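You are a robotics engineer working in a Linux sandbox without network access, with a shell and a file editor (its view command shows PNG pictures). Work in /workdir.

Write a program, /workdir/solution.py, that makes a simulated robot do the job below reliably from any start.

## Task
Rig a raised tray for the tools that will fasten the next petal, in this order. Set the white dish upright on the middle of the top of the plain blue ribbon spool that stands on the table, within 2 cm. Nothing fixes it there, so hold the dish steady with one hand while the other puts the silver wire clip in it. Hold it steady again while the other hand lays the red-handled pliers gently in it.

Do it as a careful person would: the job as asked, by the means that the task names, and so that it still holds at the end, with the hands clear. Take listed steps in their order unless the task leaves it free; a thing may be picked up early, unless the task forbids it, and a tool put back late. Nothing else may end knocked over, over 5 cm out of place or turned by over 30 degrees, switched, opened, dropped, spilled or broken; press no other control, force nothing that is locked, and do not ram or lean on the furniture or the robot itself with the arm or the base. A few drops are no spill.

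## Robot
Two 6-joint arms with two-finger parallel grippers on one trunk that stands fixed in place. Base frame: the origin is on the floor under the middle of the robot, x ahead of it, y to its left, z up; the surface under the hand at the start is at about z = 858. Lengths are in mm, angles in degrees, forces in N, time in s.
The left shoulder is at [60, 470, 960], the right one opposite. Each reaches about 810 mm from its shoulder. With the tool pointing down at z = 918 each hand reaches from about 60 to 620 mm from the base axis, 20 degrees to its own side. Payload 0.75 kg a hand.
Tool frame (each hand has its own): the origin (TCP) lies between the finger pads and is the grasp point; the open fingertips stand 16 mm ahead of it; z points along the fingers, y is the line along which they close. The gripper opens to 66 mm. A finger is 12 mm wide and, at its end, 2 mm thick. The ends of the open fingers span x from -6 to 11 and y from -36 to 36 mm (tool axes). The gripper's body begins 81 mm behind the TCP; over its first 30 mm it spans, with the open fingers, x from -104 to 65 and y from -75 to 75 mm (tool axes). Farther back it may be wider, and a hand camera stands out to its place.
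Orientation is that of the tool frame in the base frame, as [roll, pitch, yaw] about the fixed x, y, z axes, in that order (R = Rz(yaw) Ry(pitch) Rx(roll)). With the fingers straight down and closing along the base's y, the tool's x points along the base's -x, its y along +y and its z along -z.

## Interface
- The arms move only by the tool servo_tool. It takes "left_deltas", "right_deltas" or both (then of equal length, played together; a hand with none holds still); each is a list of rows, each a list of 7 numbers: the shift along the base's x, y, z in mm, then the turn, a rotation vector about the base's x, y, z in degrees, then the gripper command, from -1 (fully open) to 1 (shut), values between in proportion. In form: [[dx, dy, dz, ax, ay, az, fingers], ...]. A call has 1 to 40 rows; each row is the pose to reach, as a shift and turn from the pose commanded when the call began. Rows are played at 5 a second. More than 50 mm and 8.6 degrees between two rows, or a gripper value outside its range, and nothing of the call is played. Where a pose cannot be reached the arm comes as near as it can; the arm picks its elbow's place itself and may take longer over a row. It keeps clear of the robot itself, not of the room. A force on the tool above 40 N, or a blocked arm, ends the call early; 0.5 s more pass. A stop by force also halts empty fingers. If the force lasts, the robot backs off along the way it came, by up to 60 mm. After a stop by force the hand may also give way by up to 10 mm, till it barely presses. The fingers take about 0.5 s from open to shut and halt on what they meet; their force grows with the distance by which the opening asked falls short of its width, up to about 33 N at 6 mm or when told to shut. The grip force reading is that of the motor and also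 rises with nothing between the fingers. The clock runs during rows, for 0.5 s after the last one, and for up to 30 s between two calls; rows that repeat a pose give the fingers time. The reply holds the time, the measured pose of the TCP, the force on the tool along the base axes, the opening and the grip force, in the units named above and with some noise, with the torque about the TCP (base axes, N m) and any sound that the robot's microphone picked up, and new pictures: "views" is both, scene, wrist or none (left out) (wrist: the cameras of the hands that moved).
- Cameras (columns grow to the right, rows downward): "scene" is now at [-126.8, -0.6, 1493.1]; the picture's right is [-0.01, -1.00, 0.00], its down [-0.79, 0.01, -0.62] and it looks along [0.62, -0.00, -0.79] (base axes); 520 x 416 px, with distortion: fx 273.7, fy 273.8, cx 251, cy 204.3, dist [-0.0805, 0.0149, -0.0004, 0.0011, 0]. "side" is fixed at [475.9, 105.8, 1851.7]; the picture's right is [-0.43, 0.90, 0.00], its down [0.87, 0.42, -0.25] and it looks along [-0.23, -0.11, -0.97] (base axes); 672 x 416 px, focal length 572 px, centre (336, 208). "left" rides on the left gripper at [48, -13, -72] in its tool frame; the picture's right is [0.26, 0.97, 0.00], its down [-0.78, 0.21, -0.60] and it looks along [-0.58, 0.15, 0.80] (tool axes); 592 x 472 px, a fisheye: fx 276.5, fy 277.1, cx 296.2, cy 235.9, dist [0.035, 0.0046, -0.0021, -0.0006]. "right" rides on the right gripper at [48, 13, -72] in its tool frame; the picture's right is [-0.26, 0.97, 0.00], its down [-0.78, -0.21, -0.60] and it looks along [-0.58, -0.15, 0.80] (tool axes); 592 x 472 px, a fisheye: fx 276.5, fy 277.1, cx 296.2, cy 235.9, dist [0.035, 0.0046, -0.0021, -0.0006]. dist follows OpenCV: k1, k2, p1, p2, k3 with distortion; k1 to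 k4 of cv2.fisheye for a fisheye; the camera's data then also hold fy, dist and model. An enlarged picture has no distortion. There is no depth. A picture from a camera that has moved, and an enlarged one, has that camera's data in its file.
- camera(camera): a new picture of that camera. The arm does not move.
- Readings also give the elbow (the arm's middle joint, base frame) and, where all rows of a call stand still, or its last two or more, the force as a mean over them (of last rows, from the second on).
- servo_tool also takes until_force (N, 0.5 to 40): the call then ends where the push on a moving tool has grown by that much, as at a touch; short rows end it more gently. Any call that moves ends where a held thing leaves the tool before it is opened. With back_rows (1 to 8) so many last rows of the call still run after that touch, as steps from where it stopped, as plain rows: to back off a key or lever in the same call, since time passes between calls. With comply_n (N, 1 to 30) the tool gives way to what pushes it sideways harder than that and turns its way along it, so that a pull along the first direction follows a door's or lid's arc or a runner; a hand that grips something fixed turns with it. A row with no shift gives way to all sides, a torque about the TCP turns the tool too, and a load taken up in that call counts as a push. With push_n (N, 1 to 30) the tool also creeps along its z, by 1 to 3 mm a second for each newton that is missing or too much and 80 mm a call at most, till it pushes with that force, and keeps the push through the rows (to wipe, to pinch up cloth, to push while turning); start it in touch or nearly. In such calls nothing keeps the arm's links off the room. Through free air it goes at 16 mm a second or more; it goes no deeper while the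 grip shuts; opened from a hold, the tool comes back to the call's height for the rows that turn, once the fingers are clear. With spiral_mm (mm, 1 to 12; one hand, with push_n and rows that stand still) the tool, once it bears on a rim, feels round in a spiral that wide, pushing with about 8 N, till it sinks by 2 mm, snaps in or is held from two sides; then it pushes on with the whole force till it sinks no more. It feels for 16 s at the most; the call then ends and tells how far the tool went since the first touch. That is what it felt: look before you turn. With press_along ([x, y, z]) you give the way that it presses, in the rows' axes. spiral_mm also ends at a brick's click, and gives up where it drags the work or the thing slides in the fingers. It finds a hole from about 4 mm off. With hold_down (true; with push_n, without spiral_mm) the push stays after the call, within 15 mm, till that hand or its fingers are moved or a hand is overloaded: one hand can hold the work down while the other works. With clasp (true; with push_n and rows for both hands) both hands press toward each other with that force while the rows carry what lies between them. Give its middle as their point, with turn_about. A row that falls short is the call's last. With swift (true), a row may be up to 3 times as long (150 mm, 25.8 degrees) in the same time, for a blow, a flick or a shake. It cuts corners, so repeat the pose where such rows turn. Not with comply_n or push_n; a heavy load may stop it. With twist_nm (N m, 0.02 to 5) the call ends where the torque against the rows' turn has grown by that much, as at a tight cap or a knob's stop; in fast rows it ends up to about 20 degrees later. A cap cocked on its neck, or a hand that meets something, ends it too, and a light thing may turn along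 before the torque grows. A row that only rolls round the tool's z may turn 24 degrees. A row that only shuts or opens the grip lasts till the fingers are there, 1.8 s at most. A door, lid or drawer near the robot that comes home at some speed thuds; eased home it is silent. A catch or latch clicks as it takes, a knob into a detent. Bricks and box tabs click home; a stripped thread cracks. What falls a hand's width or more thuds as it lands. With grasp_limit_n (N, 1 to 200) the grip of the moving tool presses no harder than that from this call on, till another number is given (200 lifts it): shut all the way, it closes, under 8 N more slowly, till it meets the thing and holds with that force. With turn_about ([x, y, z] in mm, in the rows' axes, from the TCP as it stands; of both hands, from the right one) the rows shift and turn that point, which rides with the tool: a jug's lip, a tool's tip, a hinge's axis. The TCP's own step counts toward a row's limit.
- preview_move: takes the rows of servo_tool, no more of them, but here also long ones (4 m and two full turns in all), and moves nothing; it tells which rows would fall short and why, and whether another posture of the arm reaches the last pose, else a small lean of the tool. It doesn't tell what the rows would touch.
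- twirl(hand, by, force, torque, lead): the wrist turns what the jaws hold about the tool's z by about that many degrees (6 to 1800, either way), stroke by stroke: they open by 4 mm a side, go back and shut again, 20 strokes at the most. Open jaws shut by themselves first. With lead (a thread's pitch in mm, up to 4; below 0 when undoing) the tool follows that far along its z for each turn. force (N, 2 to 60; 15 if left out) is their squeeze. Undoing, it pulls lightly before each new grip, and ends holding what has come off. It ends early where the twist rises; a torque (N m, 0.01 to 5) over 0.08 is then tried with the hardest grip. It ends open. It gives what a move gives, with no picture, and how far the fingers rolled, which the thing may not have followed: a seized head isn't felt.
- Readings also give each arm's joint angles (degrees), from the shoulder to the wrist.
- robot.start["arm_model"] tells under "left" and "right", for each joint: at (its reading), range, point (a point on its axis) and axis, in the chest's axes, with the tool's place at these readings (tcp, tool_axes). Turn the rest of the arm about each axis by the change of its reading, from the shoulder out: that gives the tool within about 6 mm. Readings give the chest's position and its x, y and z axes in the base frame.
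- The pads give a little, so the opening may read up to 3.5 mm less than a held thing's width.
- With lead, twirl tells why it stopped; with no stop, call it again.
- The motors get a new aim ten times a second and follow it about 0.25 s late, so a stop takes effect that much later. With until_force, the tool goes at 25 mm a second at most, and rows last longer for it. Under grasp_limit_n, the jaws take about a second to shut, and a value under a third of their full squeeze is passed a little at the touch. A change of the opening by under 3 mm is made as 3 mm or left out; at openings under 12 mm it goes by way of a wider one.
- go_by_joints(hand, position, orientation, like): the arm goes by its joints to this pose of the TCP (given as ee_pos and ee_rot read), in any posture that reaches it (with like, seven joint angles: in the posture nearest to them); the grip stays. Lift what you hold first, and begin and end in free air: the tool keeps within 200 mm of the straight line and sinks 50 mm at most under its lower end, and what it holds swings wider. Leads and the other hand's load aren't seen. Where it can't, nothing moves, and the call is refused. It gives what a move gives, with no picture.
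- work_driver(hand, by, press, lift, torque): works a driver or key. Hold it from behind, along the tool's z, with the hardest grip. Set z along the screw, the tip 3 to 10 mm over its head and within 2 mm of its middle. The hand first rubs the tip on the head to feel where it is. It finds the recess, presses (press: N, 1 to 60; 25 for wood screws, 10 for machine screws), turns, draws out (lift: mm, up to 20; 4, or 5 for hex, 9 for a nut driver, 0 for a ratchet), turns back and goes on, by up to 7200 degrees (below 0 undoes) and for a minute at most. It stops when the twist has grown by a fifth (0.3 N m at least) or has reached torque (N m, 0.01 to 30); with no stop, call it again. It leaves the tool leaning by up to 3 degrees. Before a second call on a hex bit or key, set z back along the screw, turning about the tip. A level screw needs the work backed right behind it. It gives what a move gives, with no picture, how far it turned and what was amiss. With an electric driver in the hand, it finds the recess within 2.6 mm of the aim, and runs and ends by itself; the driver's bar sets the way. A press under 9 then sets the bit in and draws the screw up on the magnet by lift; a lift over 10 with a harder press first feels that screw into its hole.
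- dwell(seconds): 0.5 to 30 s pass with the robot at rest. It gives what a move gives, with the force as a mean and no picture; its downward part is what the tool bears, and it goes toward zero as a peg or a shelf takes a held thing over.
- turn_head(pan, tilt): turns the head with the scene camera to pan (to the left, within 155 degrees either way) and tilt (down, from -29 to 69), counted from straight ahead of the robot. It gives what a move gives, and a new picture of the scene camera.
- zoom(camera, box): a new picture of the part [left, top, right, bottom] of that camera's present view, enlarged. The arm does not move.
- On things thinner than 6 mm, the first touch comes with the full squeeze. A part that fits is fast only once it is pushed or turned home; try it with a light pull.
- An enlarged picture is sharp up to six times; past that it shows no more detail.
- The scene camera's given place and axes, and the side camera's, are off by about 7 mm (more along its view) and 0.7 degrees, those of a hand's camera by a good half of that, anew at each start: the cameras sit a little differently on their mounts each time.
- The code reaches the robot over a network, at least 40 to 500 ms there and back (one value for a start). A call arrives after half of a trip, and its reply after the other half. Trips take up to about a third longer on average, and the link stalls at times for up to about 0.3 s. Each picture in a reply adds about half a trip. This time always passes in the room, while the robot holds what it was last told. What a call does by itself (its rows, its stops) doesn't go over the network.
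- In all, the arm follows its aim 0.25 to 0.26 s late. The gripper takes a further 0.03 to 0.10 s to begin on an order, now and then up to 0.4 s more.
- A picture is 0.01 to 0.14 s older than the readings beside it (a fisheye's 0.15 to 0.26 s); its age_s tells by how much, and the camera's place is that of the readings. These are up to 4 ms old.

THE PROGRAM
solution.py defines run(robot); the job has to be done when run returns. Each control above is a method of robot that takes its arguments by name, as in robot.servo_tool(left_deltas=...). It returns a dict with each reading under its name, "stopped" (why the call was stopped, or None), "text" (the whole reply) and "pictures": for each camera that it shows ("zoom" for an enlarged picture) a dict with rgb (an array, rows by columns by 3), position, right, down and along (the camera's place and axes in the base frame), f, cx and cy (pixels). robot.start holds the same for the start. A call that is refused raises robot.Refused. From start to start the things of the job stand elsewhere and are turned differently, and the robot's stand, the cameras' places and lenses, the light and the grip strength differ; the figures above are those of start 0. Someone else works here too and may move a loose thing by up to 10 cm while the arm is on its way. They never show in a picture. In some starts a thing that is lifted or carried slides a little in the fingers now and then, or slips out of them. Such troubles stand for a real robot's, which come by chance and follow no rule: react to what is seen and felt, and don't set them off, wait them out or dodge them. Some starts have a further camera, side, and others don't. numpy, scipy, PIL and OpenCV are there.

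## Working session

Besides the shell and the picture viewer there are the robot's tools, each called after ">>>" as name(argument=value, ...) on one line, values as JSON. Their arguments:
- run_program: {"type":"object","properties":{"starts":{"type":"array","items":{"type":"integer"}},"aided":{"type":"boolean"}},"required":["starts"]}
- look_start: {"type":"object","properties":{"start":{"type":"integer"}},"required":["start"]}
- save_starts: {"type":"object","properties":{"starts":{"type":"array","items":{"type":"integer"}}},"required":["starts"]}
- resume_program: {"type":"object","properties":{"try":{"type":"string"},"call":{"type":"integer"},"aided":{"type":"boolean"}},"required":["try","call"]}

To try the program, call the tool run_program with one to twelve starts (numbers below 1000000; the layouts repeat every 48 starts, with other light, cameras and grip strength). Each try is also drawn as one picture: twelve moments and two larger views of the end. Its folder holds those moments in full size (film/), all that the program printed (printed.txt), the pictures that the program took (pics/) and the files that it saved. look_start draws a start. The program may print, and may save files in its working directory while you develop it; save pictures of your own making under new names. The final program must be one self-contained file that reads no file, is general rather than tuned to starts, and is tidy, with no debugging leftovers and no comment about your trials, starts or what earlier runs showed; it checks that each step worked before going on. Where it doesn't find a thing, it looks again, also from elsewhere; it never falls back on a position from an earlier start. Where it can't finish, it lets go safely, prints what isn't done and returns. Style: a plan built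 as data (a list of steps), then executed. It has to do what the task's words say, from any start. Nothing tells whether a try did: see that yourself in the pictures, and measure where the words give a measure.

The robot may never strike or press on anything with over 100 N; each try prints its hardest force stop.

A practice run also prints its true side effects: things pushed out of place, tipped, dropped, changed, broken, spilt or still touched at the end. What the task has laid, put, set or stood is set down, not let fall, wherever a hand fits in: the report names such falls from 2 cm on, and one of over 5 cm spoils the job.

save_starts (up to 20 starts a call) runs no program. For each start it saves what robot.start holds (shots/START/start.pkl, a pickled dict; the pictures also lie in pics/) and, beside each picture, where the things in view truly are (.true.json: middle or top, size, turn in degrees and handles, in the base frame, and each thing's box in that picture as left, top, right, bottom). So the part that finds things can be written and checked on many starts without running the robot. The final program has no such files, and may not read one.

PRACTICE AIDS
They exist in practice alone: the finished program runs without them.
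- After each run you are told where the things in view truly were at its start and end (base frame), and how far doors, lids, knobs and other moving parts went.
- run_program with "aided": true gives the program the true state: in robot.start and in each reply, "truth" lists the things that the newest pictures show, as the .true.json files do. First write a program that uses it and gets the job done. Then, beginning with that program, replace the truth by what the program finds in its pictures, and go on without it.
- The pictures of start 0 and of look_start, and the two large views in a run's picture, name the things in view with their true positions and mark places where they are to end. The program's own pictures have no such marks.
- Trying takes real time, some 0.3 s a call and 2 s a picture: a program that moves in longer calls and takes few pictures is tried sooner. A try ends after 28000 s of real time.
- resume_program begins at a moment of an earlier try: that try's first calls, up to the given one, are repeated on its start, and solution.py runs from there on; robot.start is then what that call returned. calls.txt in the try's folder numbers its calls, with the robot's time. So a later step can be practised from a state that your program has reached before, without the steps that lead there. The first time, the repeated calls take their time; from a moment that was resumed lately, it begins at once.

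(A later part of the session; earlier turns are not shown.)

```bash
cd /workdir && cat src/70_room.py && cat t15.py
```

```text
# ----------------------------------------------------------------------------
# The room: where things are, and ways between them
# ----------------------------------------------------------------------------
ROOM_WANTED = np.array([18.0, 28.0, 35.0, 0.0])  # to the table, to spool and dish, to the other arm, to the reach's end
HEAD_LOOKS = (  # pan, tilt, and the middles of the close-ups
    (0.0, 50.0, [(405.0, y) for y in (-290.0, 0.0, 290.0)]),
    (18.0, 44.0, [(x, y) for x in (300.0, 520.0) for y in (120.0, 380.0)]),
    (-18.0, 44.0, [(x, y) for x in (300.0, 520.0) for y in (-120.0, -380.0)]))
HAND_LOOKS = ((330.0, 280.0), (500.0, 280.0), (500.0, 100.0), (350.0, 60.0))  # of the left hand; the right mirrors them


def pillar_points(foot, radius, height):
    ring = heading(np.arange(0.0, 360.0, 15.0)) * radius
    return foot.apply(np.vstack([ring + UP * z for z in np.linspace(0.0, height, 3)]))


def bare_spots(views):
    """Places on the table with nothing in sight within a tool's length."""
    plane = Map(views, upright(WORK_MIDDLE), WORK_HALF, 3.0)
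    ground = cv2.medianBlur(np.clip(plane.rgb, 0, 255).astype(np.uint8), 41).astype(np.float32)
    odd = np.abs(plane.rgb - ground).mean(-1) > 0.35 * (ground.mean(-1) + 25.0)
    odd &= cv2.dilate(redness(plane.rgb), np.ones((31, 31), np.uint8)) < 0.6
    disc = cv2.getStructuringElement(cv2.MORPH_ELLIPSE, (51, 51))
    bare = cv2.filter2D((plane.seen & ~odd).astype(np.float32), -1, disc / disc.sum(), borderType=cv2.BORDER_CONSTANT) > 0.97
    return plane.points[::14, ::14][bare[::14, ::14]]


class Room:
    """What is known of the things, the head that looks for them, and safe ways for the arms."""

    def __init__(self, link, arms):
        self.link, self.arms = link, arms
        self.spool = self.dish = None
        self.head_picture = None
        self.head_shift = np.zeros(3)
        self.overview = []

    @property
    def stacked(self):
        return self.dish is not None and self.dish.p[2] > TABLE + SPOOL_HEIGHT / 2

    def hulls(self):
        """Points around the spool and the dish, as far as they are known."""
        things = ((self.spool, SPOOL_RADIUS, SPOOL_HEIGHT), (self.dish, DISH_RADIUS, DISH_HEIGHT))
        return [pillar_points(foot, radius + 4.0, height + 3.0) for foot, radius, height in things if foot]

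    def aim_head(self, pan, tilt):
        self.head_picture = self.link.call("turn_head", pan=pan, tilt=tilt)["pictures"]["scene"]

    def close_up(self, point, half):
        """An enlarged view of the head's camera, `half` mm to each side of a point."""
        wide = View(self.head_picture, upright(self.head_shift))
        size = half / wide.pixel_size(point) * np.array([1.0, 0.8])
        middle = np.clip(wide.project(point), size, wide.free.shape[::-1] - size)
        box = [int(edge) for edge in np.r_[middle - size, middle + size]]
        view = View(self.link.call("zoom", camera="scene", box=box)["pictures"]["zoom"], upright(self.head_shift))
        for arm in self.arms:
            view.hide(arm.shape() + [0, 0, 0, 8.0])
        return view

    def head_look(self, pan, tilt, middles):
        self.aim_head(pan, tilt)
        return [self.close_up(on_table(middle).p, 195.0) for middle in middles]

    def vantages(self):
        """Views of the table: first the head's overview, then from elsewhere."""
        yield self.overview
        for look in HEAD_LOOKS[1:]:
            views = self.head_look(*look)
            self.aim_head(*HEAD_LOOKS[0][:2])
            yield views
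        for arm in self.arms:
            for x, y in HAND_LOOKS:
                middle = np.array([x, y * arm.side, TABLE + 165.0])
                away = azimuth(middle - arm.shoulder)
                self.travel(arm, raised(arm, Pose(middle, tool_axes(away, 10.0, away + 180.0)), 0.0))
                yield [arm.look()]
            self.travel(arm, rest_pose(arm))

    def search(self, name, find):
        """Look for a thing from one vantage after the other."""
        for views in self.vantages():
            found = find(views)
            if found is not None:
                self.withdraw()
                return found
        raise Trouble(f"there is no sign of the {name}")

    def level_head(self, view, spool):
        """Slide the head's camera along its line of sight till the spool that it sees stands on the table."""
        ray = spool.p - view.pose.p
        shift = ray * (TABLE - spool.p[2]) / ray[2]
        self.head_shift = self.head_shift + shift
        for other in self.overview:
            other.pose = other.pose.shifted(shift)
        return on_table(spool.p + shift)

    def spot_spool(self):
        """Look closely for the bare spool near where it was. Returns whether it is there."""
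        view = self.close_up(self.spool.p + UP * SPOOL_HEIGHT / 2, 150.0)
        spool = find_bare_spool([view], self.spool, 170.0)
        if spool is not None:
            self.spool = on_table(onto_level(view, spool.p, TABLE))
        return spool is not None

    def spot_stack(self):
        """Look for the dish on top of the spool. Returns whether it is there."""
        top = self.spool.shifted(UP * SPOOL_HEIGHT)
        view = self.close_up(top.p, 115.0)
        dish = follow_dish(view, top, 10.0, 2.0, 0.65)
        if dish is None:
            dish = find_dish(self.overview, top, 170.0)
            if dish is None:
                return False
            view = self.close_up(dish.p, 115.0)
            dish = fit_outline(view, dish, dish_outline)[0]
        if abs(dish.p[2] - top.p[2]) > 16.0:
            return False
        middle = onto_level(view, dish.apply(UP * DISH_HEIGHT), top.p[2] + DISH_HEIGHT)
        spool = follow_spool_under(view, dish, on_table(middle), 14.0)
        if spool is None:
            return False
        self.spool = on_table(onto_level(view, spool.apply(UP * SPOOL_HEIGHT / 2), TABLE + SPOOL_HEIGHT / 2))
        self.dish = Pose(middle - dish.R[:, 2] * DISH_HEIGHT, dish.R if dish.tilt > 8.0 else np.eye(3))
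        return True

    def survey(self):
        """Clear the head's view and find the spool and the dish."""
        self.withdraw()
        self.overview = self.head_look(*HEAD_LOOKS[0])
        if self.spool is not None and self.spot_stack():
            return
        whole = upright(WORK_MIDDLE), WORK_HALF + SPOOL_HEIGHT
        spool = find_bare_spool(self.overview, *whole)
        if spool is not None and self.spool is None:
            self.spool = self.level_head(most_central(self.overview, spool.p), spool)
        else:
            self.spool = on_table((spool or self.search("spool", lambda views: find_bare_spool(views, *whole))).p)
        self.dish = None
        hulls = self.hulls()
        dish = self.search("dish", lambda views: find_dish([view.without(hulls) for view in views], *whole))
        self.dish = on_table(dish.p)

    def find_on_table(self, tool, views):
        """A tool that lies on the table, or None. The pliers' steel is not to be taken for the clip."""
        whole = upright(WORK_MIDDLE), WORK_HALF
        views = [view.without(self.hulls()) for view in views]
        pliers = find_pliers(views, *whole)
        if tool is PLIERS:
            return pliers
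        hulls = [pliers.apply(list(product((-95.0, PLIERS_NOSE + 8.0), (-24.0, 24.0), (-8.0, 8.0))))] if pliers else []
        return find_clip([view.without(hulls) for view in views], *whole)

    def gap_to_things(self, balls):
        return min(gap_to_spool(balls, self.spool) if self.spool else np.inf,
                   gap_to_dish(balls, self.dish) if self.dish else np.inf)

    def margins(self, arm, pose, other):
        balls = arm.shape(pose)
        return np.array([gap_to_table(balls), self.gap_to_things(balls), gap_between(balls, other), arm.ease(pose)])

    def routes(self, arm, goal):
        """Lists of stops on the way to a goal, the lowest and shortest first."""
        def at_least(pose, height):
            rise = TABLE + height - lowest(arm.shape(pose))
            return raised(arm, pose, rise) if rise > 3.0 else pose

        start = arm.pose
        first, last = arm.unfold(start), arm.unfold(goal)
        floor = lowest(arm.shape(start))
        yield [goal]
        for height in (45.0, 95.0, 130.0, 165.0, 210.0):
            for share in (0.8, 0.65, 0.5, 0.35, 0.2) if arm.load and floor < TABLE + 60.0 else ():
                climb = arm.fold(first + share * (last - first))
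                climb = climb.shifted(UP * (floor - lowest(arm.shape(climb))))
                yield [climb, at_least(climb, height), at_least(goal, height), goal]
            yield [at_least(start, height), at_least(goal, height), goal]
        start, over = at_least(start, 150.0), at_least(goal, 150.0)
        for share in (0.35, 0.7):
            yield [start, start.shifted(share * (over.p - start.p)), over, goal]
            yield [start, over.shifted(share * (start.p - over.p)), over, goal]
        yield [start, rest_pose(arm), over, goal]

    def travel(self, arm, goal):
        """Take an arm to a pose, clear of the table, the things and the other arm."""
        other = arm.other.shape()
        needed = np.min([ROOM_WANTED, self.margins(arm, arm.pose, other), self.margins(arm, goal, other)], 0) - 3.0
        best, least = None, 10.0
        for stops in self.routes(arm, goal):
            legs = [(a, b) for a, b in zip([arm.pose] + stops, stops) if np.abs(a.way_to(b)).max() > 2.0]
            poses = [pose for leg in legs for pose in arm.path(*leg, 30.0)] + [goal]
            shortfall = np.max([needed - self.margins(arm, pose, other) for pose in poses])
            if shortfall < least - 1.0:
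                best, least = legs, shortfall
            if least <= 1.0:
                break
        if best is None:
            raise Trouble(f"the {arm.name} arm finds no clear way")
        for _, stop in best:
            arm.move(stop, 18.0 if arm.load else 28.0)

    def waiting_place(self, arm, goal, keep_off):
        """Where a hand can wait with its load, low over the table, turned as at its goal and clear of some balls."""
        def merit(pose):
            margins = self.margins(arm, pose, keep_off)
            way = level_distance(arm.pose.p, pose.p) + 1.5 * level_distance(pose.p, goal.p) + 4.0 * pose.p[2]
            return comfort(margins, np.array([18.0, 32.0, 50.0, 20.0])).sum() - way / 300.0

        spots = [goal.shifted(heading(toward) * distance) for toward, distance in product(AZIMUTHS[::2], (120.0, 170.0, 230.0))]
        spots = [spot for spot in spots if np.all(np.abs(spot.p - WORK_MIDDLE)[:2] < WORK_HALF - 40.0)]
        return max((raised(arm, spot, TABLE + height - lowest(arm.shape(spot)))
                    for spot, height in product(spots, (32.0, 130.0))), key=merit)

    def withdraw(self):
        """Both arms to their places of rest, the one farther from the spool first."""
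        middle = self.spool.p if self.spool else WORK_MIDDLE
        for arm in sorted(self.arms, key=lambda arm: -np.linalg.norm(arm.pose.p - middle)):
            if np.linalg.norm(arm.pose.p - rest_pose(arm).p) > 25.0:
                self.travel(arm, rest_pose(arm))


"""Offline run of the moves of the tool stages: are there clear ways?"""
from t5 import *
def put(arm,pose,w=None):
    arm.link.readings[arm.name+'_ee_pos']=pose.p; arm.link.readings[arm.name+'_ee_rot']=Rotation.from_matrix(pose.R).as_euler('xyz',degrees=True)
    if w is not None: arm.link.readings[arm.name+'_grip_width']=w
LEGS=[]
def fake(self,goal,stride):
    if self.load:
        for p in self.path(self.pose,goal,10): LEGS.append(lowest(self.shape(p))-TABLE)
    put(self,goal)
Arm.move=fake
def play(s,arms,sp,tool,ly,pn=None):
    dish=sp.shifted(UP*68); room=Room(arms[0].link,arms); room.spool,room.dish=sp,dish
    for a in arms: put(a,rest_pose(a),30.); a.load=None
    pn=pn or ToolPlanner(arms,tool,sp,dish); m=pn.direct(ly); o=''
    if m.merit<-7:
        spots=[p for p in product(np.arange(300,441,45),np.arange(-300,330,45)) if level_distance(p,sp.p)>150]
        d=pn.detour(ly,spots)
        if d.merit>m.merit+3:
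            a=d.arm
            try:
                put(a,rest_pose(a),66.); room.travel(a,raised(a,ly@d.grip,65.)); put(a,ly@d.grip,12.); a.load=Load(d.grip.inverse(),tool.balls,a.pose); put(a,raised(a,a.pose,32.))
                room.travel(a,raised(a,d.goal@d.grip,28.))
            except Trouble as t: o+=' DETOUR FAIL '
            return o+'detour(%.0f) '%m.merit+play(s,arms,sp,tool,d.goal,pn)
    if m.arm is None: return 'NO PLAN'
    a=m.arm; b=a.other; lay=m.goal@m.grip; step='gauge'; o+=f'{m.merit:5.1f} {a.name[0]} tw{(a.unfold(lay)-a.unfold(ly@m.grip))[-1]:4.0f}'
    try:
        put(a,rest_pose(a),66.); room.travel(a,facing(a,dish.p+UP*33,IN_SIGHT,lay.R))
        step='pick'; room.travel(a,raised(a,ly@m.grip,65.)); put(a,ly@m.grip,12.); a.load=Load(m.grip.inverse(),tool.balls,a.pose); put(a,raised(a,a.pose,32.))
        hold=dish@dish_grip(m.pinch); needs=np.vstack([b.balls(p) for p in (hold,raised(b,hold.backed(45.),60.))])
        step='wait'; t=time.time(); w=room.waiting_place(a,lay,needs); del LEGS[:]; room.travel(a,w); o+=f' wait {w.p[:2].round()} h{lowest(a.shape(w))-TABLE:.0f} m{room.margins(a,w,needs).round()} top {max(LEGS+[0]):.0f}'
        step='hold'; room.travel(b,raised(b,hold.backed(45.),22.)); put(b,hold,4.)
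        clear=dish.p[2]+33-lowest(place_balls(m.goal,tool.balls))
        step='lay'; del LEGS[:]; room.travel(a,raised(a,lay,clear+22)); o+=f' top {max(LEGS):.0f}'
        a.load=None; put(a,raised(a,lay,clear+15),22.)
        step='back'; room.travel(a,rest_pose(a)); put(b,off_the_wall(hold),30.); step='leave'; room.travel(b,rest_pose(b))
    except Trouble as t: o+=f' FAIL at {step}'
    return o
if __name__=='__main__':
  for s in map(int,sys.argv[1:]):
    left,right,sp,di,cl,pl=layout(s); t0=time.time()
    print(f'{s:2d}',' | '.join(play(s,(left,right),sp,tool,ly) for tool,ly in ((CLIP,cl),(PLIERS,pl))),'%.0fs'%(time.time()-t0),flush=True)
```

```bash
cd /workdir && cat src/50_arm.py
```

```text
# ----------------------------------------------------------------------------
# The arms
# ----------------------------------------------------------------------------
NO_BALLS = np.zeros((0, 4))
FINGER_BALLS = np.array([  # x, y beyond the half opening, z, radius
    (4, 2, 11, 6), (3, 5, 1, 9), (2, 8, -12, 12), (-6, 13, -28, 11), (10, 13, -28, 11),
    (-12, 16, -48, 13), (16, 16, -48, 13), (-8, 17, -66, 13), (9, 17, -66, 13)], float)
FINGER_EDGE = np.array([(16.6, 19.2, -22.3), (9.6, 0.1, 16.4), (-0.5, -0.2, 15.8), (-15.8, 4.1, -26.0)])
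BODY_BALLS = np.array(
    [(0, y, -90, 23) for y in (-60, -40, -20, 0, 20, 40, 60)]
    + [(-15, 0, -115, 32), (-55, 0, -125, 22), (0, 0, -152, 35), (0, 0, -192, 40)], float)
BLOCK_BALLS = np.array([(-90, -14, -120, 28), (-90, 14, -120, 28)], float)
FOREARM_RADIUS = 36.0
DRIVEN_JOINTS = [0, 1, 3, 4, 5, 6]
TOUCH_FORCE = 2.0
STRETCH_ROOM = 28.0  # an arm any straighter reads its elbow's friction as a great force
SAG = 0.04  # mm by which the tool sinks for each mm that it reaches out
FRICTION_LAG = np.array([0.14, 1.0, 0.42, 0.18, 0.2, 0.16])  # degrees by which a moving joint trails its command

Load = namedtuple("Load", "pose balls home")  # its pose in the tool's frame; the hand's pose when it was taken


def place_balls(pose, balls):
    return np.c_[pose.apply(balls[:, :3]), balls[:, 3]]


def gap_between(a, b):
    if not len(a) or not len(b):
        return np.inf
    return float((cdist(a[:, :3], b[:, :3]) - a[:, 3:] - b[:, 3]).min())


def gap_to_pillar(balls, middle, radius, top):
    out = np.hypot(balls[:, 0] - middle[0], balls[:, 1] - middle[1]) - radius
    over = balls[:, 2] - top
    distance = np.hypot(np.maximum(out, 0), np.maximum(over, 0)) + np.minimum(np.maximum(out, over), 0)
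    return float((distance - balls[:, 3]).min())


def finger_offset(view, opening):
    """How far the fingers seem to be from their place in a view whose camera is given in the tool's frame."""
    line = np.vstack([np.linspace(a, b, count)[1:-1] for a, b, count in zip(FINGER_EDGE, FINGER_EDGE[1:], (14, 8, 14))])
    runs = np.repeat(np.diff(FINGER_EDGE, axis=0), (12, 6, 12), axis=0)
    points, runs = (np.vstack([part * [1, -1, 1], part]) for part in (line + [0, opening / 2, 0], 0.01 * runs))
    outward = unit((view.project(points + runs) - view.project(points))[:, ::-1] * [1, -1])
    outward[len(line):] *= -1
    grid = np.array(list(product(np.arange(-10.0, 11.0), repeat=3)))
    offset = np.zeros(3)
    for cell, blur in ((1.3, 2.5), (0.25, 1.0)):
        slopes = np.dstack(np.gradient(cv2.GaussianBlur(brightness(view.rgb), (0, 0), blur))[::-1])
        tried = offset + cell * grid
        rises = np.sum(view.read(view.project(tried[:, None] + points), slopes)[0] * outward, -1)
        offset = tried[np.argmax(np.mean(rises / (np.abs(rises) + 0.12 / blur), 1))]
    return offset


class Arm:
    """One arm: its reach, its shape, and moves given as true poses of the tool."""

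    def __init__(self, link, name):
        self.link, self.name = link, name
        model = link.robot.start["arm_model"][name]
        shoulder, elbow, wrist = (np.array(model["point"][i], float) for i in (1, 3, 5))
        self.shoulder = shoulder + link.readings["chest position"]
        self.side = np.sign(self.shoulder[1])
        self.upper_arm = np.linalg.norm(elbow - shoulder)
        self.forearm = np.linalg.norm(wrist - elbow)
        self.wrist = np.array(model["tool_axes"]) @ (wrist - model["tcp"])
        chest = np.array(link.readings["chest position"], float)
        self.joint_zero, self.joint_axes, points = (
            np.array(model[key], float)[DRIVEN_JOINTS] for key in ("at", "axis", "point"))
        self.joint_points = points + chest
        self.tool_zero = Pose(chest + model["tcp"], Rotation.from_matrix(np.transpose(model["tool_axes"])).as_matrix())
        self.true_shift, self.true_turn = np.zeros(3), np.eye(3)
        self.camera_shift = np.zeros(3)
        self.aim = self.joints  # the joint angles that the motors are pulling toward
        self.grip = -1.0
        self.other = None
        self.gauged = False
        self.load = None  # what the fingers carry
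        self.way_out = None  # where to draw back to from a tight place
        self.failures = []  # poses at which grasps have gone wrong

    def reading(self, key):
        return self.link.readings[f"{self.name}_{key}"]

    @property
    def read_pose(self):
        axes = Rotation.from_euler("xyz", self.reading("ee_rot"), degrees=True).as_matrix()
        return Pose(np.array(self.reading("ee_pos"), float), axes)

    @property
    def pose(self):
        read = self.read_pose
        return Pose(read.p + self.true_shift, self.true_turn @ read.R)

    @property
    def opening(self):
        return float(self.reading("grip_width"))

    def as_read(self, pose):
        return Pose(pose.p - self.true_shift, self.true_turn.T @ pose.R)

    def correct(self, seen, true, swing=0.0):
        """Learn from a landmark that the hand's camera saw at `seen` and that is at `true`."""
        level = turn(UP * swing) @ turn(turn_between(seen.R[:, 2], true.R[:, 2]))
        pose = self.pose
        self.true_shift = self.true_shift + true.p + level @ (pose.p - seen.p) - pose.p
        self.true_turn = level @ self.true_turn

    def elbow(self, wrist):
        span = wrist - self.shoulder
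        length = np.linalg.norm(span)
        along = (self.upper_arm ** 2 - self.forearm ** 2 + length ** 2) / (2 * length)
        rise = unit(UP - span * span[2] / length ** 2)
        return self.shoulder + span / length * along + rise * np.sqrt(max(self.upper_arm ** 2 - along ** 2, 0.0))

    def balls(self, pose=None, opening=None):
        """Balls that cover fingers (first), gripper and forearm."""
        pose = self.pose if pose is None else pose
        finger = FINGER_BALLS + [0, (self.opening if opening is None else opening) / 2, 0, 0]
        camera = np.array([(55, -13 * self.side, -84, 14), (32, -13 * self.side, -88, 9)])
        hand = place_balls(pose, np.vstack([finger, finger * [1, -1, 1, 1], camera, BODY_BALLS, BLOCK_BALLS]))
        wrist = pose.apply(self.wrist)
        forearm = np.linspace(wrist, self.elbow(wrist), 8)[1:]
        return np.vstack([hand, np.c_[forearm, np.full(len(forearm), FOREARM_RADIUS)]])

    def shape(self, pose=None):
        """Balls that cover the arm and its load."""
        pose = self.pose if pose is None else pose
        carried = place_balls(pose @ self.load.pose, self.load.balls) if self.load else NO_BALLS
        return np.vstack([self.balls(pose), carried])

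    def slack(self, pose):
        """By how much the arm is short of being stretched out."""
        return self.upper_arm + self.forearm - np.linalg.norm(self.as_read(pose).apply(self.wrist) - self.shoulder)

    def ease(self, pose):
        """How far a pose is from the limits of the arm, in mm or the like; below zero it is beyond them."""
        slack, pose = self.slack(pose), self.as_read(pose)
        wrist = pose.apply(self.wrist)
        elbow = self.elbow(wrist)
        along = unit(wrist - elbow)
        hinge = np.cross(along, pose.R[:, 2])
        pitch = np.degrees(np.arctan2(np.linalg.norm(hinge), along @ pose.R[:, 2]))
        roll = np.degrees(np.arctan2(hinge @ pose.R[:, 0], hinge @ pose.R[:, 1]))
        forearm = np.c_[np.linspace(wrist, elbow, 12)[1:5], np.full(4, FOREARM_RADIUS)]
        return min(0.7 * (slack - 10.0), level_distance(wrist, self.shoulder) - 130.0,
                   2.0 * (122.0 - pitch), 2.0 * (pitch - 20.0), 2.0 * (163.0 - abs(roll)),
                   2.0 * gap_between(place_balls(pose, BLOCK_BALLS), forearm))

    def reluctance(self, pose):
        """Merit that a grasp loses for being like those that have gone wrong."""
        return sum(2.0 * np.exp(-np.sum((pose.way_to(failure) / np.repeat([40.0, 25.0], 3)) ** 2)) for failure in self.failures)

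    def unfold(self, pose):
        """A pose as wrist position, lean and yaw: numbers that can be blended without passing a joint's stop."""
        wrist = pose.apply(self.wrist)
        lean = turn_between(-UP, pose.R[:, 2])
        ahead = azimuth(wrist - self.shoulder)
        return np.r_[wrist, lean, ahead + wrap(azimuth(turn(-lean) @ -pose.R[:, 0]) - ahead)]

    def fold(self, numbers):
        axes = turn(numbers[3:6]) @ tool_axes(numbers[6])
        return Pose(numbers[:3] - axes @ self.wrist, axes)

    def path(self, start, goal, stride):
        """Poses from start to goal, at most about `stride` mm apart, closer at both ends."""
        a, b = self.unfold(start), self.unfold(goal)
        change = b - a
        length = max(np.linalg.norm(change[:3]) + 3.5 * np.linalg.norm(change[3:6]), 5.0 * np.linalg.norm(change[3:]))
        shares = 0.5 - 0.5 * np.cos(np.linspace(0.0, np.pi, int(1.6 * length / stride) + 3)[1:])
        return [self.fold(a + change * share) for share in shares]

    def forward(self, joints):
        """The tool's pose as it would be read at these joint angles, and its Jacobian per degree."""
        chain = Pose(np.zeros(3), np.eye(3))
        axes, points = [], []
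        for axis, point, swing in zip(self.joint_axes, self.joint_points,
                                      turn(self.joint_axes * (joints - self.joint_zero)[:, None])):
            axes.append(chain.R @ axis)
            points.append(chain.apply(point))
            chain = chain @ Pose(point - swing @ point, swing)
        tool = chain @ self.tool_zero
        return tool, np.c_[np.radians(np.cross(axes, tool.p - points)), axes].T

    def joints_at(self, pose, joints):
        """Joint angles near `joints` at which the tool is read at `pose`."""
        for _ in range(3):
            tool, jacobian = self.forward(joints)
            joints = joints + np.linalg.solve(jacobian.T @ jacobian + 1e-4 * np.eye(6), jacobian.T @ tool.way_to(pose))
        return joints

    @property
    def joints(self):
        return self.joints_at(self.read_pose, np.array(self.reading("joint angles"), float)[DRIVEN_JOINTS])

    @property
    def resting_lag(self):
        return np.clip(self.aim - self.joints, -FRICTION_LAG, FRICTION_LAG)

    def note_travel(self, travel, least):
        """Joints that have just travelled trail their aim by what friction holds back."""
        self.aim = self.joints + np.where(np.abs(travel) > least, np.sign(travel) * FRICTION_LAG, self.resting_lag)

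    def send(self, rows, **options):
        self.grip = rows[-1][-1]
        stopped = self.link.call("servo_tool", **{f"{self.name}_deltas": rows}, **options)["stopped"]
        if stopped:
            self.aim = self.joints
            raise (Strain if "force" in stopped else Trouble)(f"the {self.name} arm was {stopped}")

    def play(self, aims, grips=None):
        """Command these joint angles, row by row."""
        origin = self.forward(self.aim)[0]
        self.send([np.r_[origin.way_to(self.forward(aim)[0]), grip].tolist()
                   for aim, grip in zip(aims, grips or [self.grip] * len(aims))])
        self.aim = aims[-1]

    def glide(self, goal, stride):
        """Command the way to a pose, leading each joint by what its friction holds back."""
        joints, lag = self.joints, self.resting_lag
        turning_point, travel, aims = joints, np.zeros(6), []
        for pose in self.path(self.pose, goal, stride):
            outward = level_distance(pose.p, self.shoulder) - level_distance(self.pose.p, self.shoulder)
            joints = self.joints_at(self.as_read(pose).shifted(UP * SAG * outward), joints)
            step = np.where(np.abs(joints - turning_point) > 0.08, joints - turning_point, 0.0)
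            travel = np.where(step * travel < 0, step, travel + step)
            turning_point = turning_point + step
            lag = np.where(step != 0, np.sign(step) * FRICTION_LAG, lag)
            aims.append(joints + lag)
        for first in range(0, len(aims), 39):
            part = aims[first:first + 39]
            self.play(part + part[-1:])
        self.note_travel(travel, 0.8)

    def move(self, goal, stride):
        """Go to a pose through free air. A stretched arm may need several goes to bend."""
        for goes_left in range(3, -1, -1):
            try:
                return self.glide(goal, stride)
            except Strain:
                if not goes_left or self.slack(self.pose) > STRETCH_ROOM:
                    raise

    def settle(self, goal, within):
        """Work off what is left of the way to a pose."""
        for _ in range(2):
            error = self.pose.way_to(goal)
            if max(np.linalg.norm(error[:3]), np.linalg.norm(error[3:])) < within:
                break
            self.move(goal, 8.0)

    def touch_down(self, limit):
        """Creep down till the tool bears lightly on something. Returns whether that happened within `limit` mm."""
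        start, joints = self.pose, self.joints
        ahead = self.joints_at(self.as_read(start.shifted(-10.0 * UP)), joints) - joints
        for _ in range(12):
            height, force = self.pose.p[2], self.reading("ft_force")[2]
            self.send([[0.0] * 6 + [self.grip]] * 8, push_n=TOUCH_FORCE, press_along=[0.0, 0.0, -1.0])
            self.note_travel(ahead, 0.15)
            if start.p[2] - self.pose.p[2] > limit:
                break
            if height - self.pose.p[2] < 0.8 and self.reading("ft_force")[2] < force + 2.5:
                return True
        return False

    def lower(self, pose, rise, limit):
        """Come to `rise` mm over a pose and touch down from there."""
        over = pose.shifted(UP * rise)
        self.move(over, 5.0)
        self.settle(over, 5.0)
        if np.linalg.norm(self.pose.p - over.p) > 10.0:
            raise Trouble(f"the {self.name} hand does not get to its place")
        return self.touch_down(limit)

    def relax(self):
        """Tell the joints to stay where they are, so that the arm neither pushes nor creeps on."""
        self.play([self.joints])

    def work_fingers(self, widths):
        """Ask for these openings, one row each, while the arm stands still."""
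        grips = [float(np.clip(1.0 - 2.0 * width / FULL_OPENING, -1.0, 1.0)) for width in widths]
        self.play([self.aim] * len(grips), grips)

    def set_opening(self, width):
        if abs(width - self.opening) > 2.0:
            self.work_fingers([width] * 4)

    def shut(self):
        self.work_fingers([*np.arange(self.opening - 5.0, 0.0, -5.0)] + [0.0] * 5)

    def open_gently(self, width):
        self.relax()
        before = self.joints
        self.work_fingers([*np.arange(max(self.opening - 3.0, 12.0), width, 3.2)] + [width] * 3)
        self.note_travel(self.joints - before, 0.25)

    def gauge_camera(self, hands, views):
        """Learn where the camera truly sits from views past the open fingers; returns the change, in the tool's frame."""
        blend = copy(views[-1])
        blend.rgb, blend.pose = np.mean([view.rgb for view in views], 0), hands[-1].inverse() @ blend.pose
        change = -finger_offset(blend, self.opening)
        self.camera_shift = self.camera_shift + change
        return change

    def look(self):
        """A picture of the hand's camera, without its dark corners, the fingers and the other arm."""
        picture = self.link.call("camera", camera=self.name)["pictures"][self.name]
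        view = View(picture, self.pose @ upright(self.camera_shift) @ self.read_pose.inverse())
        view.hide(self.balls()[:2 * len(FINGER_BALLS)] + [0, 0, 0, 3.0])
        view.hide(self.other.balls() + [0, 0, 0, 4.0])
        rows, columns = np.indices(view.free.shape)
        view.free[np.hypot(columns - view.centre[0], rows - view.centre[1]) > 1.1 * view.focal[0]] = 0
        return view


class Link:
    """The robot and its newest readings."""

    def __init__(self, robot):
        self.robot = robot
        self.readings = dict(robot.start)

    def call(self, control, **arguments):
        try:
            reply = getattr(self.robot, control)(**arguments)
        except self.robot.Refused as refusal:
            raise Trouble(f"{control} was refused ({refusal})") from None
        self.readings.update(reply)
        return reply
```

```bash
cd /workdir && cat src/60_plan.py && cat t5.py
```

```text
# ----------------------------------------------------------------------------
# Choosing hands and poses by reach and room
# ----------------------------------------------------------------------------
CAMERA_PLACE = np.array([48.0, 0.0, -82.0])  # from between the fingertips, in the tool's frame
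WALL_LEAN, WALL_GRIP_RADIUS, WALL_GRIP_DEPTH, DISH_OPENING = 24.0, 53.5, 3.0, 30.0
DISH_BALLS = np.vstack([np.c_[heading(np.arange(0.0, 360.0, 15.0)) * r + UP * z, np.full(24, size)]
                        for r, z, size in ((53.0, 31.0, 2.5), (46.0, 17.0, 3.0), (30.0, 3.0, 3.0))])

Tool = namedtuple("Tool", "name find half_height holds openings widths release balls middle rest side_leans rolls")
CLIP = Tool(
    name="clip", find=find_clip, half_height=CLIP_HALF_HEIGHT, holds=[upright([0.0, 0.0, 0.0])],
    openings=(40.0, 22.0), widths=(2.5, 18.0), release=20.0,
    balls=np.array([(x, 0, 0, 6) for x in (-26, -13, 0, 13, 26)], float), middle=0.0,
    rest=upright(UP * (DISH_FLOOR + CLIP_HALF_HEIGHT)), side_leans=(0, -10, 10, -20, 20), rolls=(0, -12, 12, -24, 24))
PLIERS = Tool(  # taken by one handle, which leaves their spring slack
    name="pliers", find=find_pliers, half_height=PLIERS_HALF_HEIGHT,
    holds=[upright([-36.0, side * 18.5, 0.0], -side * 32.0) for side in (-1.0, 1.0)],
    openings=(34.0,), widths=(6.0, 19.0), release=24.0,
    balls=np.array([(x, side * y, 0, r) for side in (-1, 1) for x, y, r in (
        (33, 8, 4), (16, 6, 5), (-10, 14, 7), (-28, 13, 7), (-42, 23, 8), (-54, 30, 8), (-66, 31, 7), (-78, 31, 6))], float),
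    middle=-22.0, rest=Pose(np.array([4.0, 0.0, 22.5]), turn([0.0, 17.5, 0.0])), side_leans=(0,), rolls=(0, -10, 10))

Pinch = namedtuple("Pinch", "toward flip slant")  # azimuth on the rim; which finger is inside; lean along the rim
AZIMUTHS = np.arange(0.0, 360.0, 12.0)
PINCHES = [Pinch(*p) for p in product(AZIMUTHS, (False, True), (0.0, -18.0, 18.0, 35.0))]
CARRYING_SLANTS = (0.0, -18.0)  # with greater ones the dish hides the spool from the hand's camera
Move = namedtuple("Move", "merit arm grip goal pinch")  # an arm takes a thing by a grip to a goal
NO_MOVE = Move(-np.inf, None, None, None, None)


def comfort(margin, enough):
    """Merit of a margin: zero when there is enough of it, falling ever faster below that."""
    return -10.0 * (np.maximum(enough - np.asarray(margin), 0.0) / enough) ** 2


def best_of(moves):
    return max(moves, key=lambda move: move.merit, default=NO_MOVE)


def dish_grip(pinch):
    """The gripper's pose in the dish's frame when it pinches the wall."""
    axes = tool_axes(pinch.toward + (-90.0 if pinch.flip else 90.0), WALL_LEAN - 0.11 * pinch.slant, pinch.toward)
    rim = heading(pinch.toward) * WALL_GRIP_RADIUS + UP * DISH_HEIGHT - PAD_MIDDLE * axes[:, 0]
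    return (Pose(rim, axes).backed(-10.0) @ turned([0.0, pinch.slant, 0.0])).backed(10.0 - WALL_GRIP_DEPTH)


def off_the_wall(pose):
    """The way out from a pinch: steeper than the wall, since the arm lags most in rising."""
    return pose.backed(25.0).shifted(UP * 24.0)


def fingertip_height(pose, opening):
    corners = [(x, side * (opening / 2 + 1.5), FINGERTIP) for x in (-0.5, 9.5) for side in (-1.0, 1.0)]
    return float(pose.apply(corners)[:, 2].min())


def tool_grip(tool, hold, flip, lean, side_lean):
    """The gripper's pose in a lying tool's frame, with the fingertips down at its underside."""
    pose = tool.holds[hold] @ turned([side_lean, lean, 0.0]) @ Pose(np.zeros(3), tool_axes(180.0 * flip))
    pose = pose.shifted(-PAD_MIDDLE * pose.R[:, 0])
    return pose.backed((fingertip_height(pose, tool.openings[-1]) + tool.half_height) / pose.R[2, 2])


def lowest(balls):
    return float((balls[:, 2] - balls[:, 3]).min())


def leanings(arm, pose, pivot):
    """The pose, leant ever more toward the shoulder about a point."""
    axis = heading(azimuth(arm.shoulder - pivot) + 90.0)
    for lean in (0.0, 4.0, 8.0, 12.0, 17.0, 24.0, 32.0):
        yield Pose(pivot, turn(axis * lean)) @ pose.shifted(-pivot)


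def first_in_reach(arm, poses):
    """The first pose that the arm reaches without stretching, else the one that comes nearest to that."""
    best, least = None, np.inf
    for pose in poses:
        lack = max(4.0 - arm.ease(pose), STRETCH_ROOM - arm.slack(pose))
        if lack < least:
            best, least = pose, lack
        if least <= 0.0:
            break
    return best


def raised(arm, pose, rise):
    """The pose `rise` mm higher, leant as far as reach demands."""
    height = lowest(arm.shape(pose)) + rise
    return first_in_reach(arm, (leant.shifted(UP * (height - lowest(arm.shape(leant))))
                                for leant in leanings(arm, pose, pose.p)))


def facing(arm, point, offset, axes):
    """The pose that has a point at `offset` in the tool's frame, with these axes as far as reach allows."""
    return first_in_reach(arm, leanings(arm, Pose(point - axes @ offset, axes), point))


def rest_pose(arm):
    return Pose(np.array([270.0, 430.0 * arm.side, TABLE + 230.0]), TOOL_DOWN)


def gap_to_spool(balls, spool):
    return gap_to_pillar(balls, spool.p, SPOOL_RADIUS, TABLE + SPOOL_HEIGHT)


def gap_to_dish(balls, dish):
    return gap_to_pillar(balls, dish.p, DISH_RADIUS, dish.p[2] + DISH_HEIGHT)


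def gap_to_table(balls):
    """Height over the table, where things of some height may stand outside the work area."""
    outside = np.any(np.abs(balls[:, :2] - WORK_MIDDLE[:2]) > WORK_HALF, axis=1) & (balls[:, 0] > WORK_MIDDLE[0] - 100.0)
    return float((balls[:, 2] - balls[:, 3] - TABLE - 50.0 * outside).min())


def pinch_merit(arm, dish, pinch, spool=None):
    """How well an arm can pinch the dish there; `spool` is given where it stands beside the dish."""
    pose = dish @ dish_grip(pinch)
    ease = min(arm.ease(pose), arm.ease(pose.backed(40.0)))
    if ease < 0.0:
        return -np.inf
    merit = comfort(ease, 20.0) + comfort(ease, 70.0) / 20.0 - 0.5 * pinch.flip - ((pinch.slant - 8.0) / 25.0) ** 2
    merit -= arm.reluctance(pose)
    if spool is not None:
        balls = arm.balls(pose, DISH_OPENING)
        merit += 3.0 * comfort(min(gap_to_spool(balls, spool), gap_to_table(balls[2 * len(FINGER_BALLS):])), 25.0)
    return float(merit)


def plan_dish(arms, dish, spool):
    """The best way to take the dish (`pinch`) and to stand it on the spool (`goal`, turned to suit the arm)."""
    top = spool.shifted(UP * SPOOL_HEIGHT)
    beside = spool if dish.p[2] < TABLE + SPOOL_HEIGHT / 2 else None
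    moves = []
    for arm, flip, slant in product(arms, (False, True), CARRYING_SLANTS):
        pinches = [Pinch(toward, flip, slant) for toward in AZIMUTHS]
        takes = [pinch_merit(arm, dish, pinch, beside) for pinch in pinches]
        sets = [pinch_merit(arm, top, pinch) for pinch in pinches]
        for (take, first), (put, last) in product(zip(takes, pinches), zip(sets, pinches)):
            swing = wrap(last.toward - first.toward)
            merit = take + put - abs(swing) / 200.0 - level_distance(arm.shoulder, dish.p) / 200.0
            moves.append(Move(merit, arm, None, swing, first))
    best = best_of(moves)
    if best.merit == -np.inf:
        return NO_MOVE
    return best._replace(grip=dish_grip(best.pinch), goal=upright(top.p, best.goal))


def plan_slide(arms, dish, contents):
    """The best pinch on the dish where it stands, clear of the balls `contents`."""
    def merit(arm, pinch):
        room = gap_between(arm.balls(dish @ dish_grip(pinch), DISH_OPENING), contents)
        return pinch_merit(arm, dish, pinch) + float(comfort(room, 16.0))

    return best_of(Move(merit(arm, pinch), arm, None, None, pinch) for arm, pinch in product(arms, PINCHES))


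class ToolPlanner:
    """Finds how one arm can pick a tool off the table and lay it in the dish while the other holds that."""

    def __init__(self, arms, tool, spool, dish):
        self.arms, self.tool, self.spool, self.dish = arms, tool, spool, dish
        self.grips = list(product(range(len(tool.holds)), (False, True), np.arange(-42.0, 43.0, 7.0), tool.side_leans))
        self.holds, self.lays = {}, {}

    def holds_of(self, arm):
        """The pinches within an arm's reach: their merits, the pinches, and the arm's balls in each."""
        if arm not in self.holds:
            rated = [(pinch_merit(arm, self.dish, pinch), pinch) for pinch in PINCHES]
            rated = [(merit, pinch) for merit, pinch in rated if merit > -np.inf]
            balls = [arm.balls(self.dish @ dish_grip(pinch), 20.0) for _, pinch in rated]
            self.holds[arm] = np.array([merit for merit, _ in rated]), [pinch for _, pinch in rated], np.array(balls)
        return self.holds[arm]

    def pick_merit(self, arm, grip, lying):
        pose = lying @ tool_grip(self.tool, *grip)
        ease = min(arm.ease(pose), arm.ease(pose.shifted(UP * 35.0)))
        if ease < 0.0:
            return -np.inf
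        low, high = (arm.balls(pose.shifted(UP * rise), self.tool.openings[0]) for rise in (0.0, 35.0))
        balls = np.vstack([low, high])
        gap = min(gap_to_spool(balls, self.spool), gap_to_dish(balls, self.dish),
                  gap_to_table(low[2 * len(FINGER_BALLS):]) - 8.0)
        if gap < 2.0:
            return -np.inf
        steepness = np.degrees(np.arcsin(unit(pose.R @ CAMERA_PLACE)[2]))
        return float(comfort(ease, 16.0) + comfort(gap, 20.0) + comfort(steepness, 35.0) - arm.reluctance(pose)
                     - (grip[2] / 30.0) ** 2 - (grip[3] / 12.0) ** 2)

    def lay(self, arm, grip):
        """The best way to lay the tool in the dish from this grip."""
        if (arm, grip) not in self.lays:
            self.lays[arm, grip] = self.search_lay(arm, tool_grip(self.tool, *grip))
        return self.lays[arm, grip]

    def search_lay(self, arm, grip):
        merits, pinches, holding = self.holds_of(arm.other)
        dish_balls = place_balls(self.dish, DISH_BALLS)
        best = NO_MOVE

        def gaps(balls):
            flat = holding.reshape(-1, 4)
            each = (cdist(flat[:, :3], balls[:, :3]) - balls[:, 3]).min(1) - flat[:, 3]
            return each.reshape(len(holding), -1).min(1)

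        for roll, yaw in product(self.tool.rolls if pinches else (), AZIMUTHS):
            goal = upright(self.dish.p, yaw) @ self.tool.rest @ turned([roll, 0.0, 0.0])
            pose = goal @ grip
            ease = min(arm.ease(pose), arm.ease(pose.shifted(UP * 20.0)))
            merit = comfort(ease, 20.0) - (roll / 15.0) ** 2
            if ease < 0.0 or merit <= best.merit:
                continue
            balls = arm.balls(pose, self.tool.release)
            merit += comfort(gap_between(balls[np.r_[3:9, 12:len(balls)]], dish_balls) + 2.0, 8.0)
            room, load_room = gaps(balls), gaps(place_balls(goal, self.tool.balls))
            totals = merit + merits + comfort(room, 35.0) + comfort(load_room, 16.0)
            totals[(room < 6.0) | (load_room < 3.0)] = -np.inf
            if totals.max() > best.merit:
                best = Move(float(totals.max()), arm, grip, goal, pinches[np.argmax(totals)])
        return best

    def picks(self, lying):
        rated = [(self.pick_merit(arm, grip, lying), arm, grip) for arm, grip in product(self.arms, self.grips)]
        return sorted((pick for pick in rated if pick[0] > -np.inf), key=lambda pick: -pick[0])

    def direct(self, lying):
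        """The best way from where the tool lies into the dish."""
        best = NO_MOVE
        for merit, arm, grip in self.picks(lying):
            if merit > best.merit:
                lay = self.lay(arm, grip)
                if lay.arm is not None:
                    twist = (arm.unfold(lay.goal @ lay.grip) - arm.unfold(lying @ lay.grip))[-1]
                    best = best_of([best, lay._replace(merit=merit + lay.merit - (twist / 200.0) ** 2)])
        return best

    def detour(self, lying, spots):
        """The best way to put the tool down on one of these spots, so that it can then go into the dish."""
        plain = [pair for pair in product(self.arms, self.grips) if pair[1][3] == 0]
        good = sorted(plain, key=lambda pair: -self.lay(*pair).merit)[:6]
        places = []
        for spot, yaw in product(spots, np.arange(0.0, 360.0, 20.0)):
            place = on_table(spot, yaw, self.tool.half_height) @ upright([-self.tool.middle, 0.0, 0.0])
            merit = max(self.pick_merit(*pair, place) + self.lay(*pair).merit for pair in good)
            places.append((merit - level_distance(place.p, lying.p) / 400.0, place))
        best = NO_MOVE
        picks = self.picks(lying)
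        for (merit, place), (pick_merit, arm, grip) in product(sorted(places, key=lambda p: -p[0]), picks[:12]):
            if merit + 0.5 * pick_merit > best.merit:
                total = merit + 0.5 * (pick_merit + self.pick_merit(arm, grip, place))
                best = best_of([best, Move(total, arm, tool_grip(self.tool, *grip), place, None)])
        return best


from dev import *
class FR:
    def __init__(s,d): s.start=d
def layout(s):
    d=pickle.load(open(f'shots/{s}/start.pkl','rb')); T={}
    for f in glob.glob(f'shots/{s}/pics/*.true.json'):
        for t in json.load(open(f))['things']: T[t['name']]=t
    L=Link(FR(d)); 
    sp=upright(T['spare plain ribbon spool']['centre'][:2]+[858]); di=upright(T['sprinkle dish']['centre'][:2]+[858])
    cl=upright(T['wire clip']['centre'],T['wire clip']['yaw'])
    pl=upright(T['pliers handle']['pivot'],T['needle nose pliers']['yaw']+11)
    l,r=Arm(L,'left'),Arm(L,'right'); l.other,r.other=r,l
    return l,r,sp,di,cl,pl
def desc(c,tool,dish):
    if c.arm is None: return 'NONE'
    P=c.goal@c.grip; z=c.grip.R[:,2]; H=dish@dish_grip(c.pinch); hb=c.arm.other.balls(H,4)
    return f'{c.merit:5.1f} {c.arm.name[0]} pk({np.degrees(np.arcsin(-z[0])):3.0f},{np.degrees(np.arcsin(-z[1])):3.0f},f{int(c.grip.R[0,0]>0)}) y{c.goal.yaw:4.0f} e{c.arm.ease(P):3.0f} h{c.pinch[0]:3.0f},{c.pinch[1]:d},{c.pinch[2]:3.0f} e{c.arm.other.ease(H):3.0f} g{gap_between(c.arm.balls(P,tool.release),hb):3.0f},{gap_between(place_balls(c.goal,tool.balls),hb):3.0f}'
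if __name__=='__main__':
  for s in map(int,sys.argv[1:]):
    left,right,sp,di,cl,pl=layout(s); arms=(left,right)
    t0=time.time(); m=plan_dish(arms,di,sp)
    dish=sp.shifted(UP*68); o=f'{s:2d} {m.merit:4.1f} {m.arm.name[0]} {m.pinch[0]:3.0f},{m.pinch[1]:d},{m.pinch[2]:3.0f} {m.goal.yaw:4.0f}'
    for tool,ly in ((CLIP,cl),(PLIERS,pl)):
        pn=ToolPlanner(arms,tool,sp,dish); c=pn.direct(ly); o+=' | '+desc(c,tool,dish)
        if c.merit<-6:
            spots=[p for p in product(np.arange(300,441,45),np.arange(-300,330,45)) if level_distance(p,sp.p)>150]
            d=pn.detour(ly,spots)
            if d.arm: o+=f'\n      detour {d.merit:.1f} {d.arm.name} to {d.goal.p[:2]} {wrap(d.goal.yaw-ly.yaw):.0f} -> '+desc(pn.direct(d.goal),tool,dish)
    print(o,'%.0fs'%(time.time()-t0),flush=True)
```

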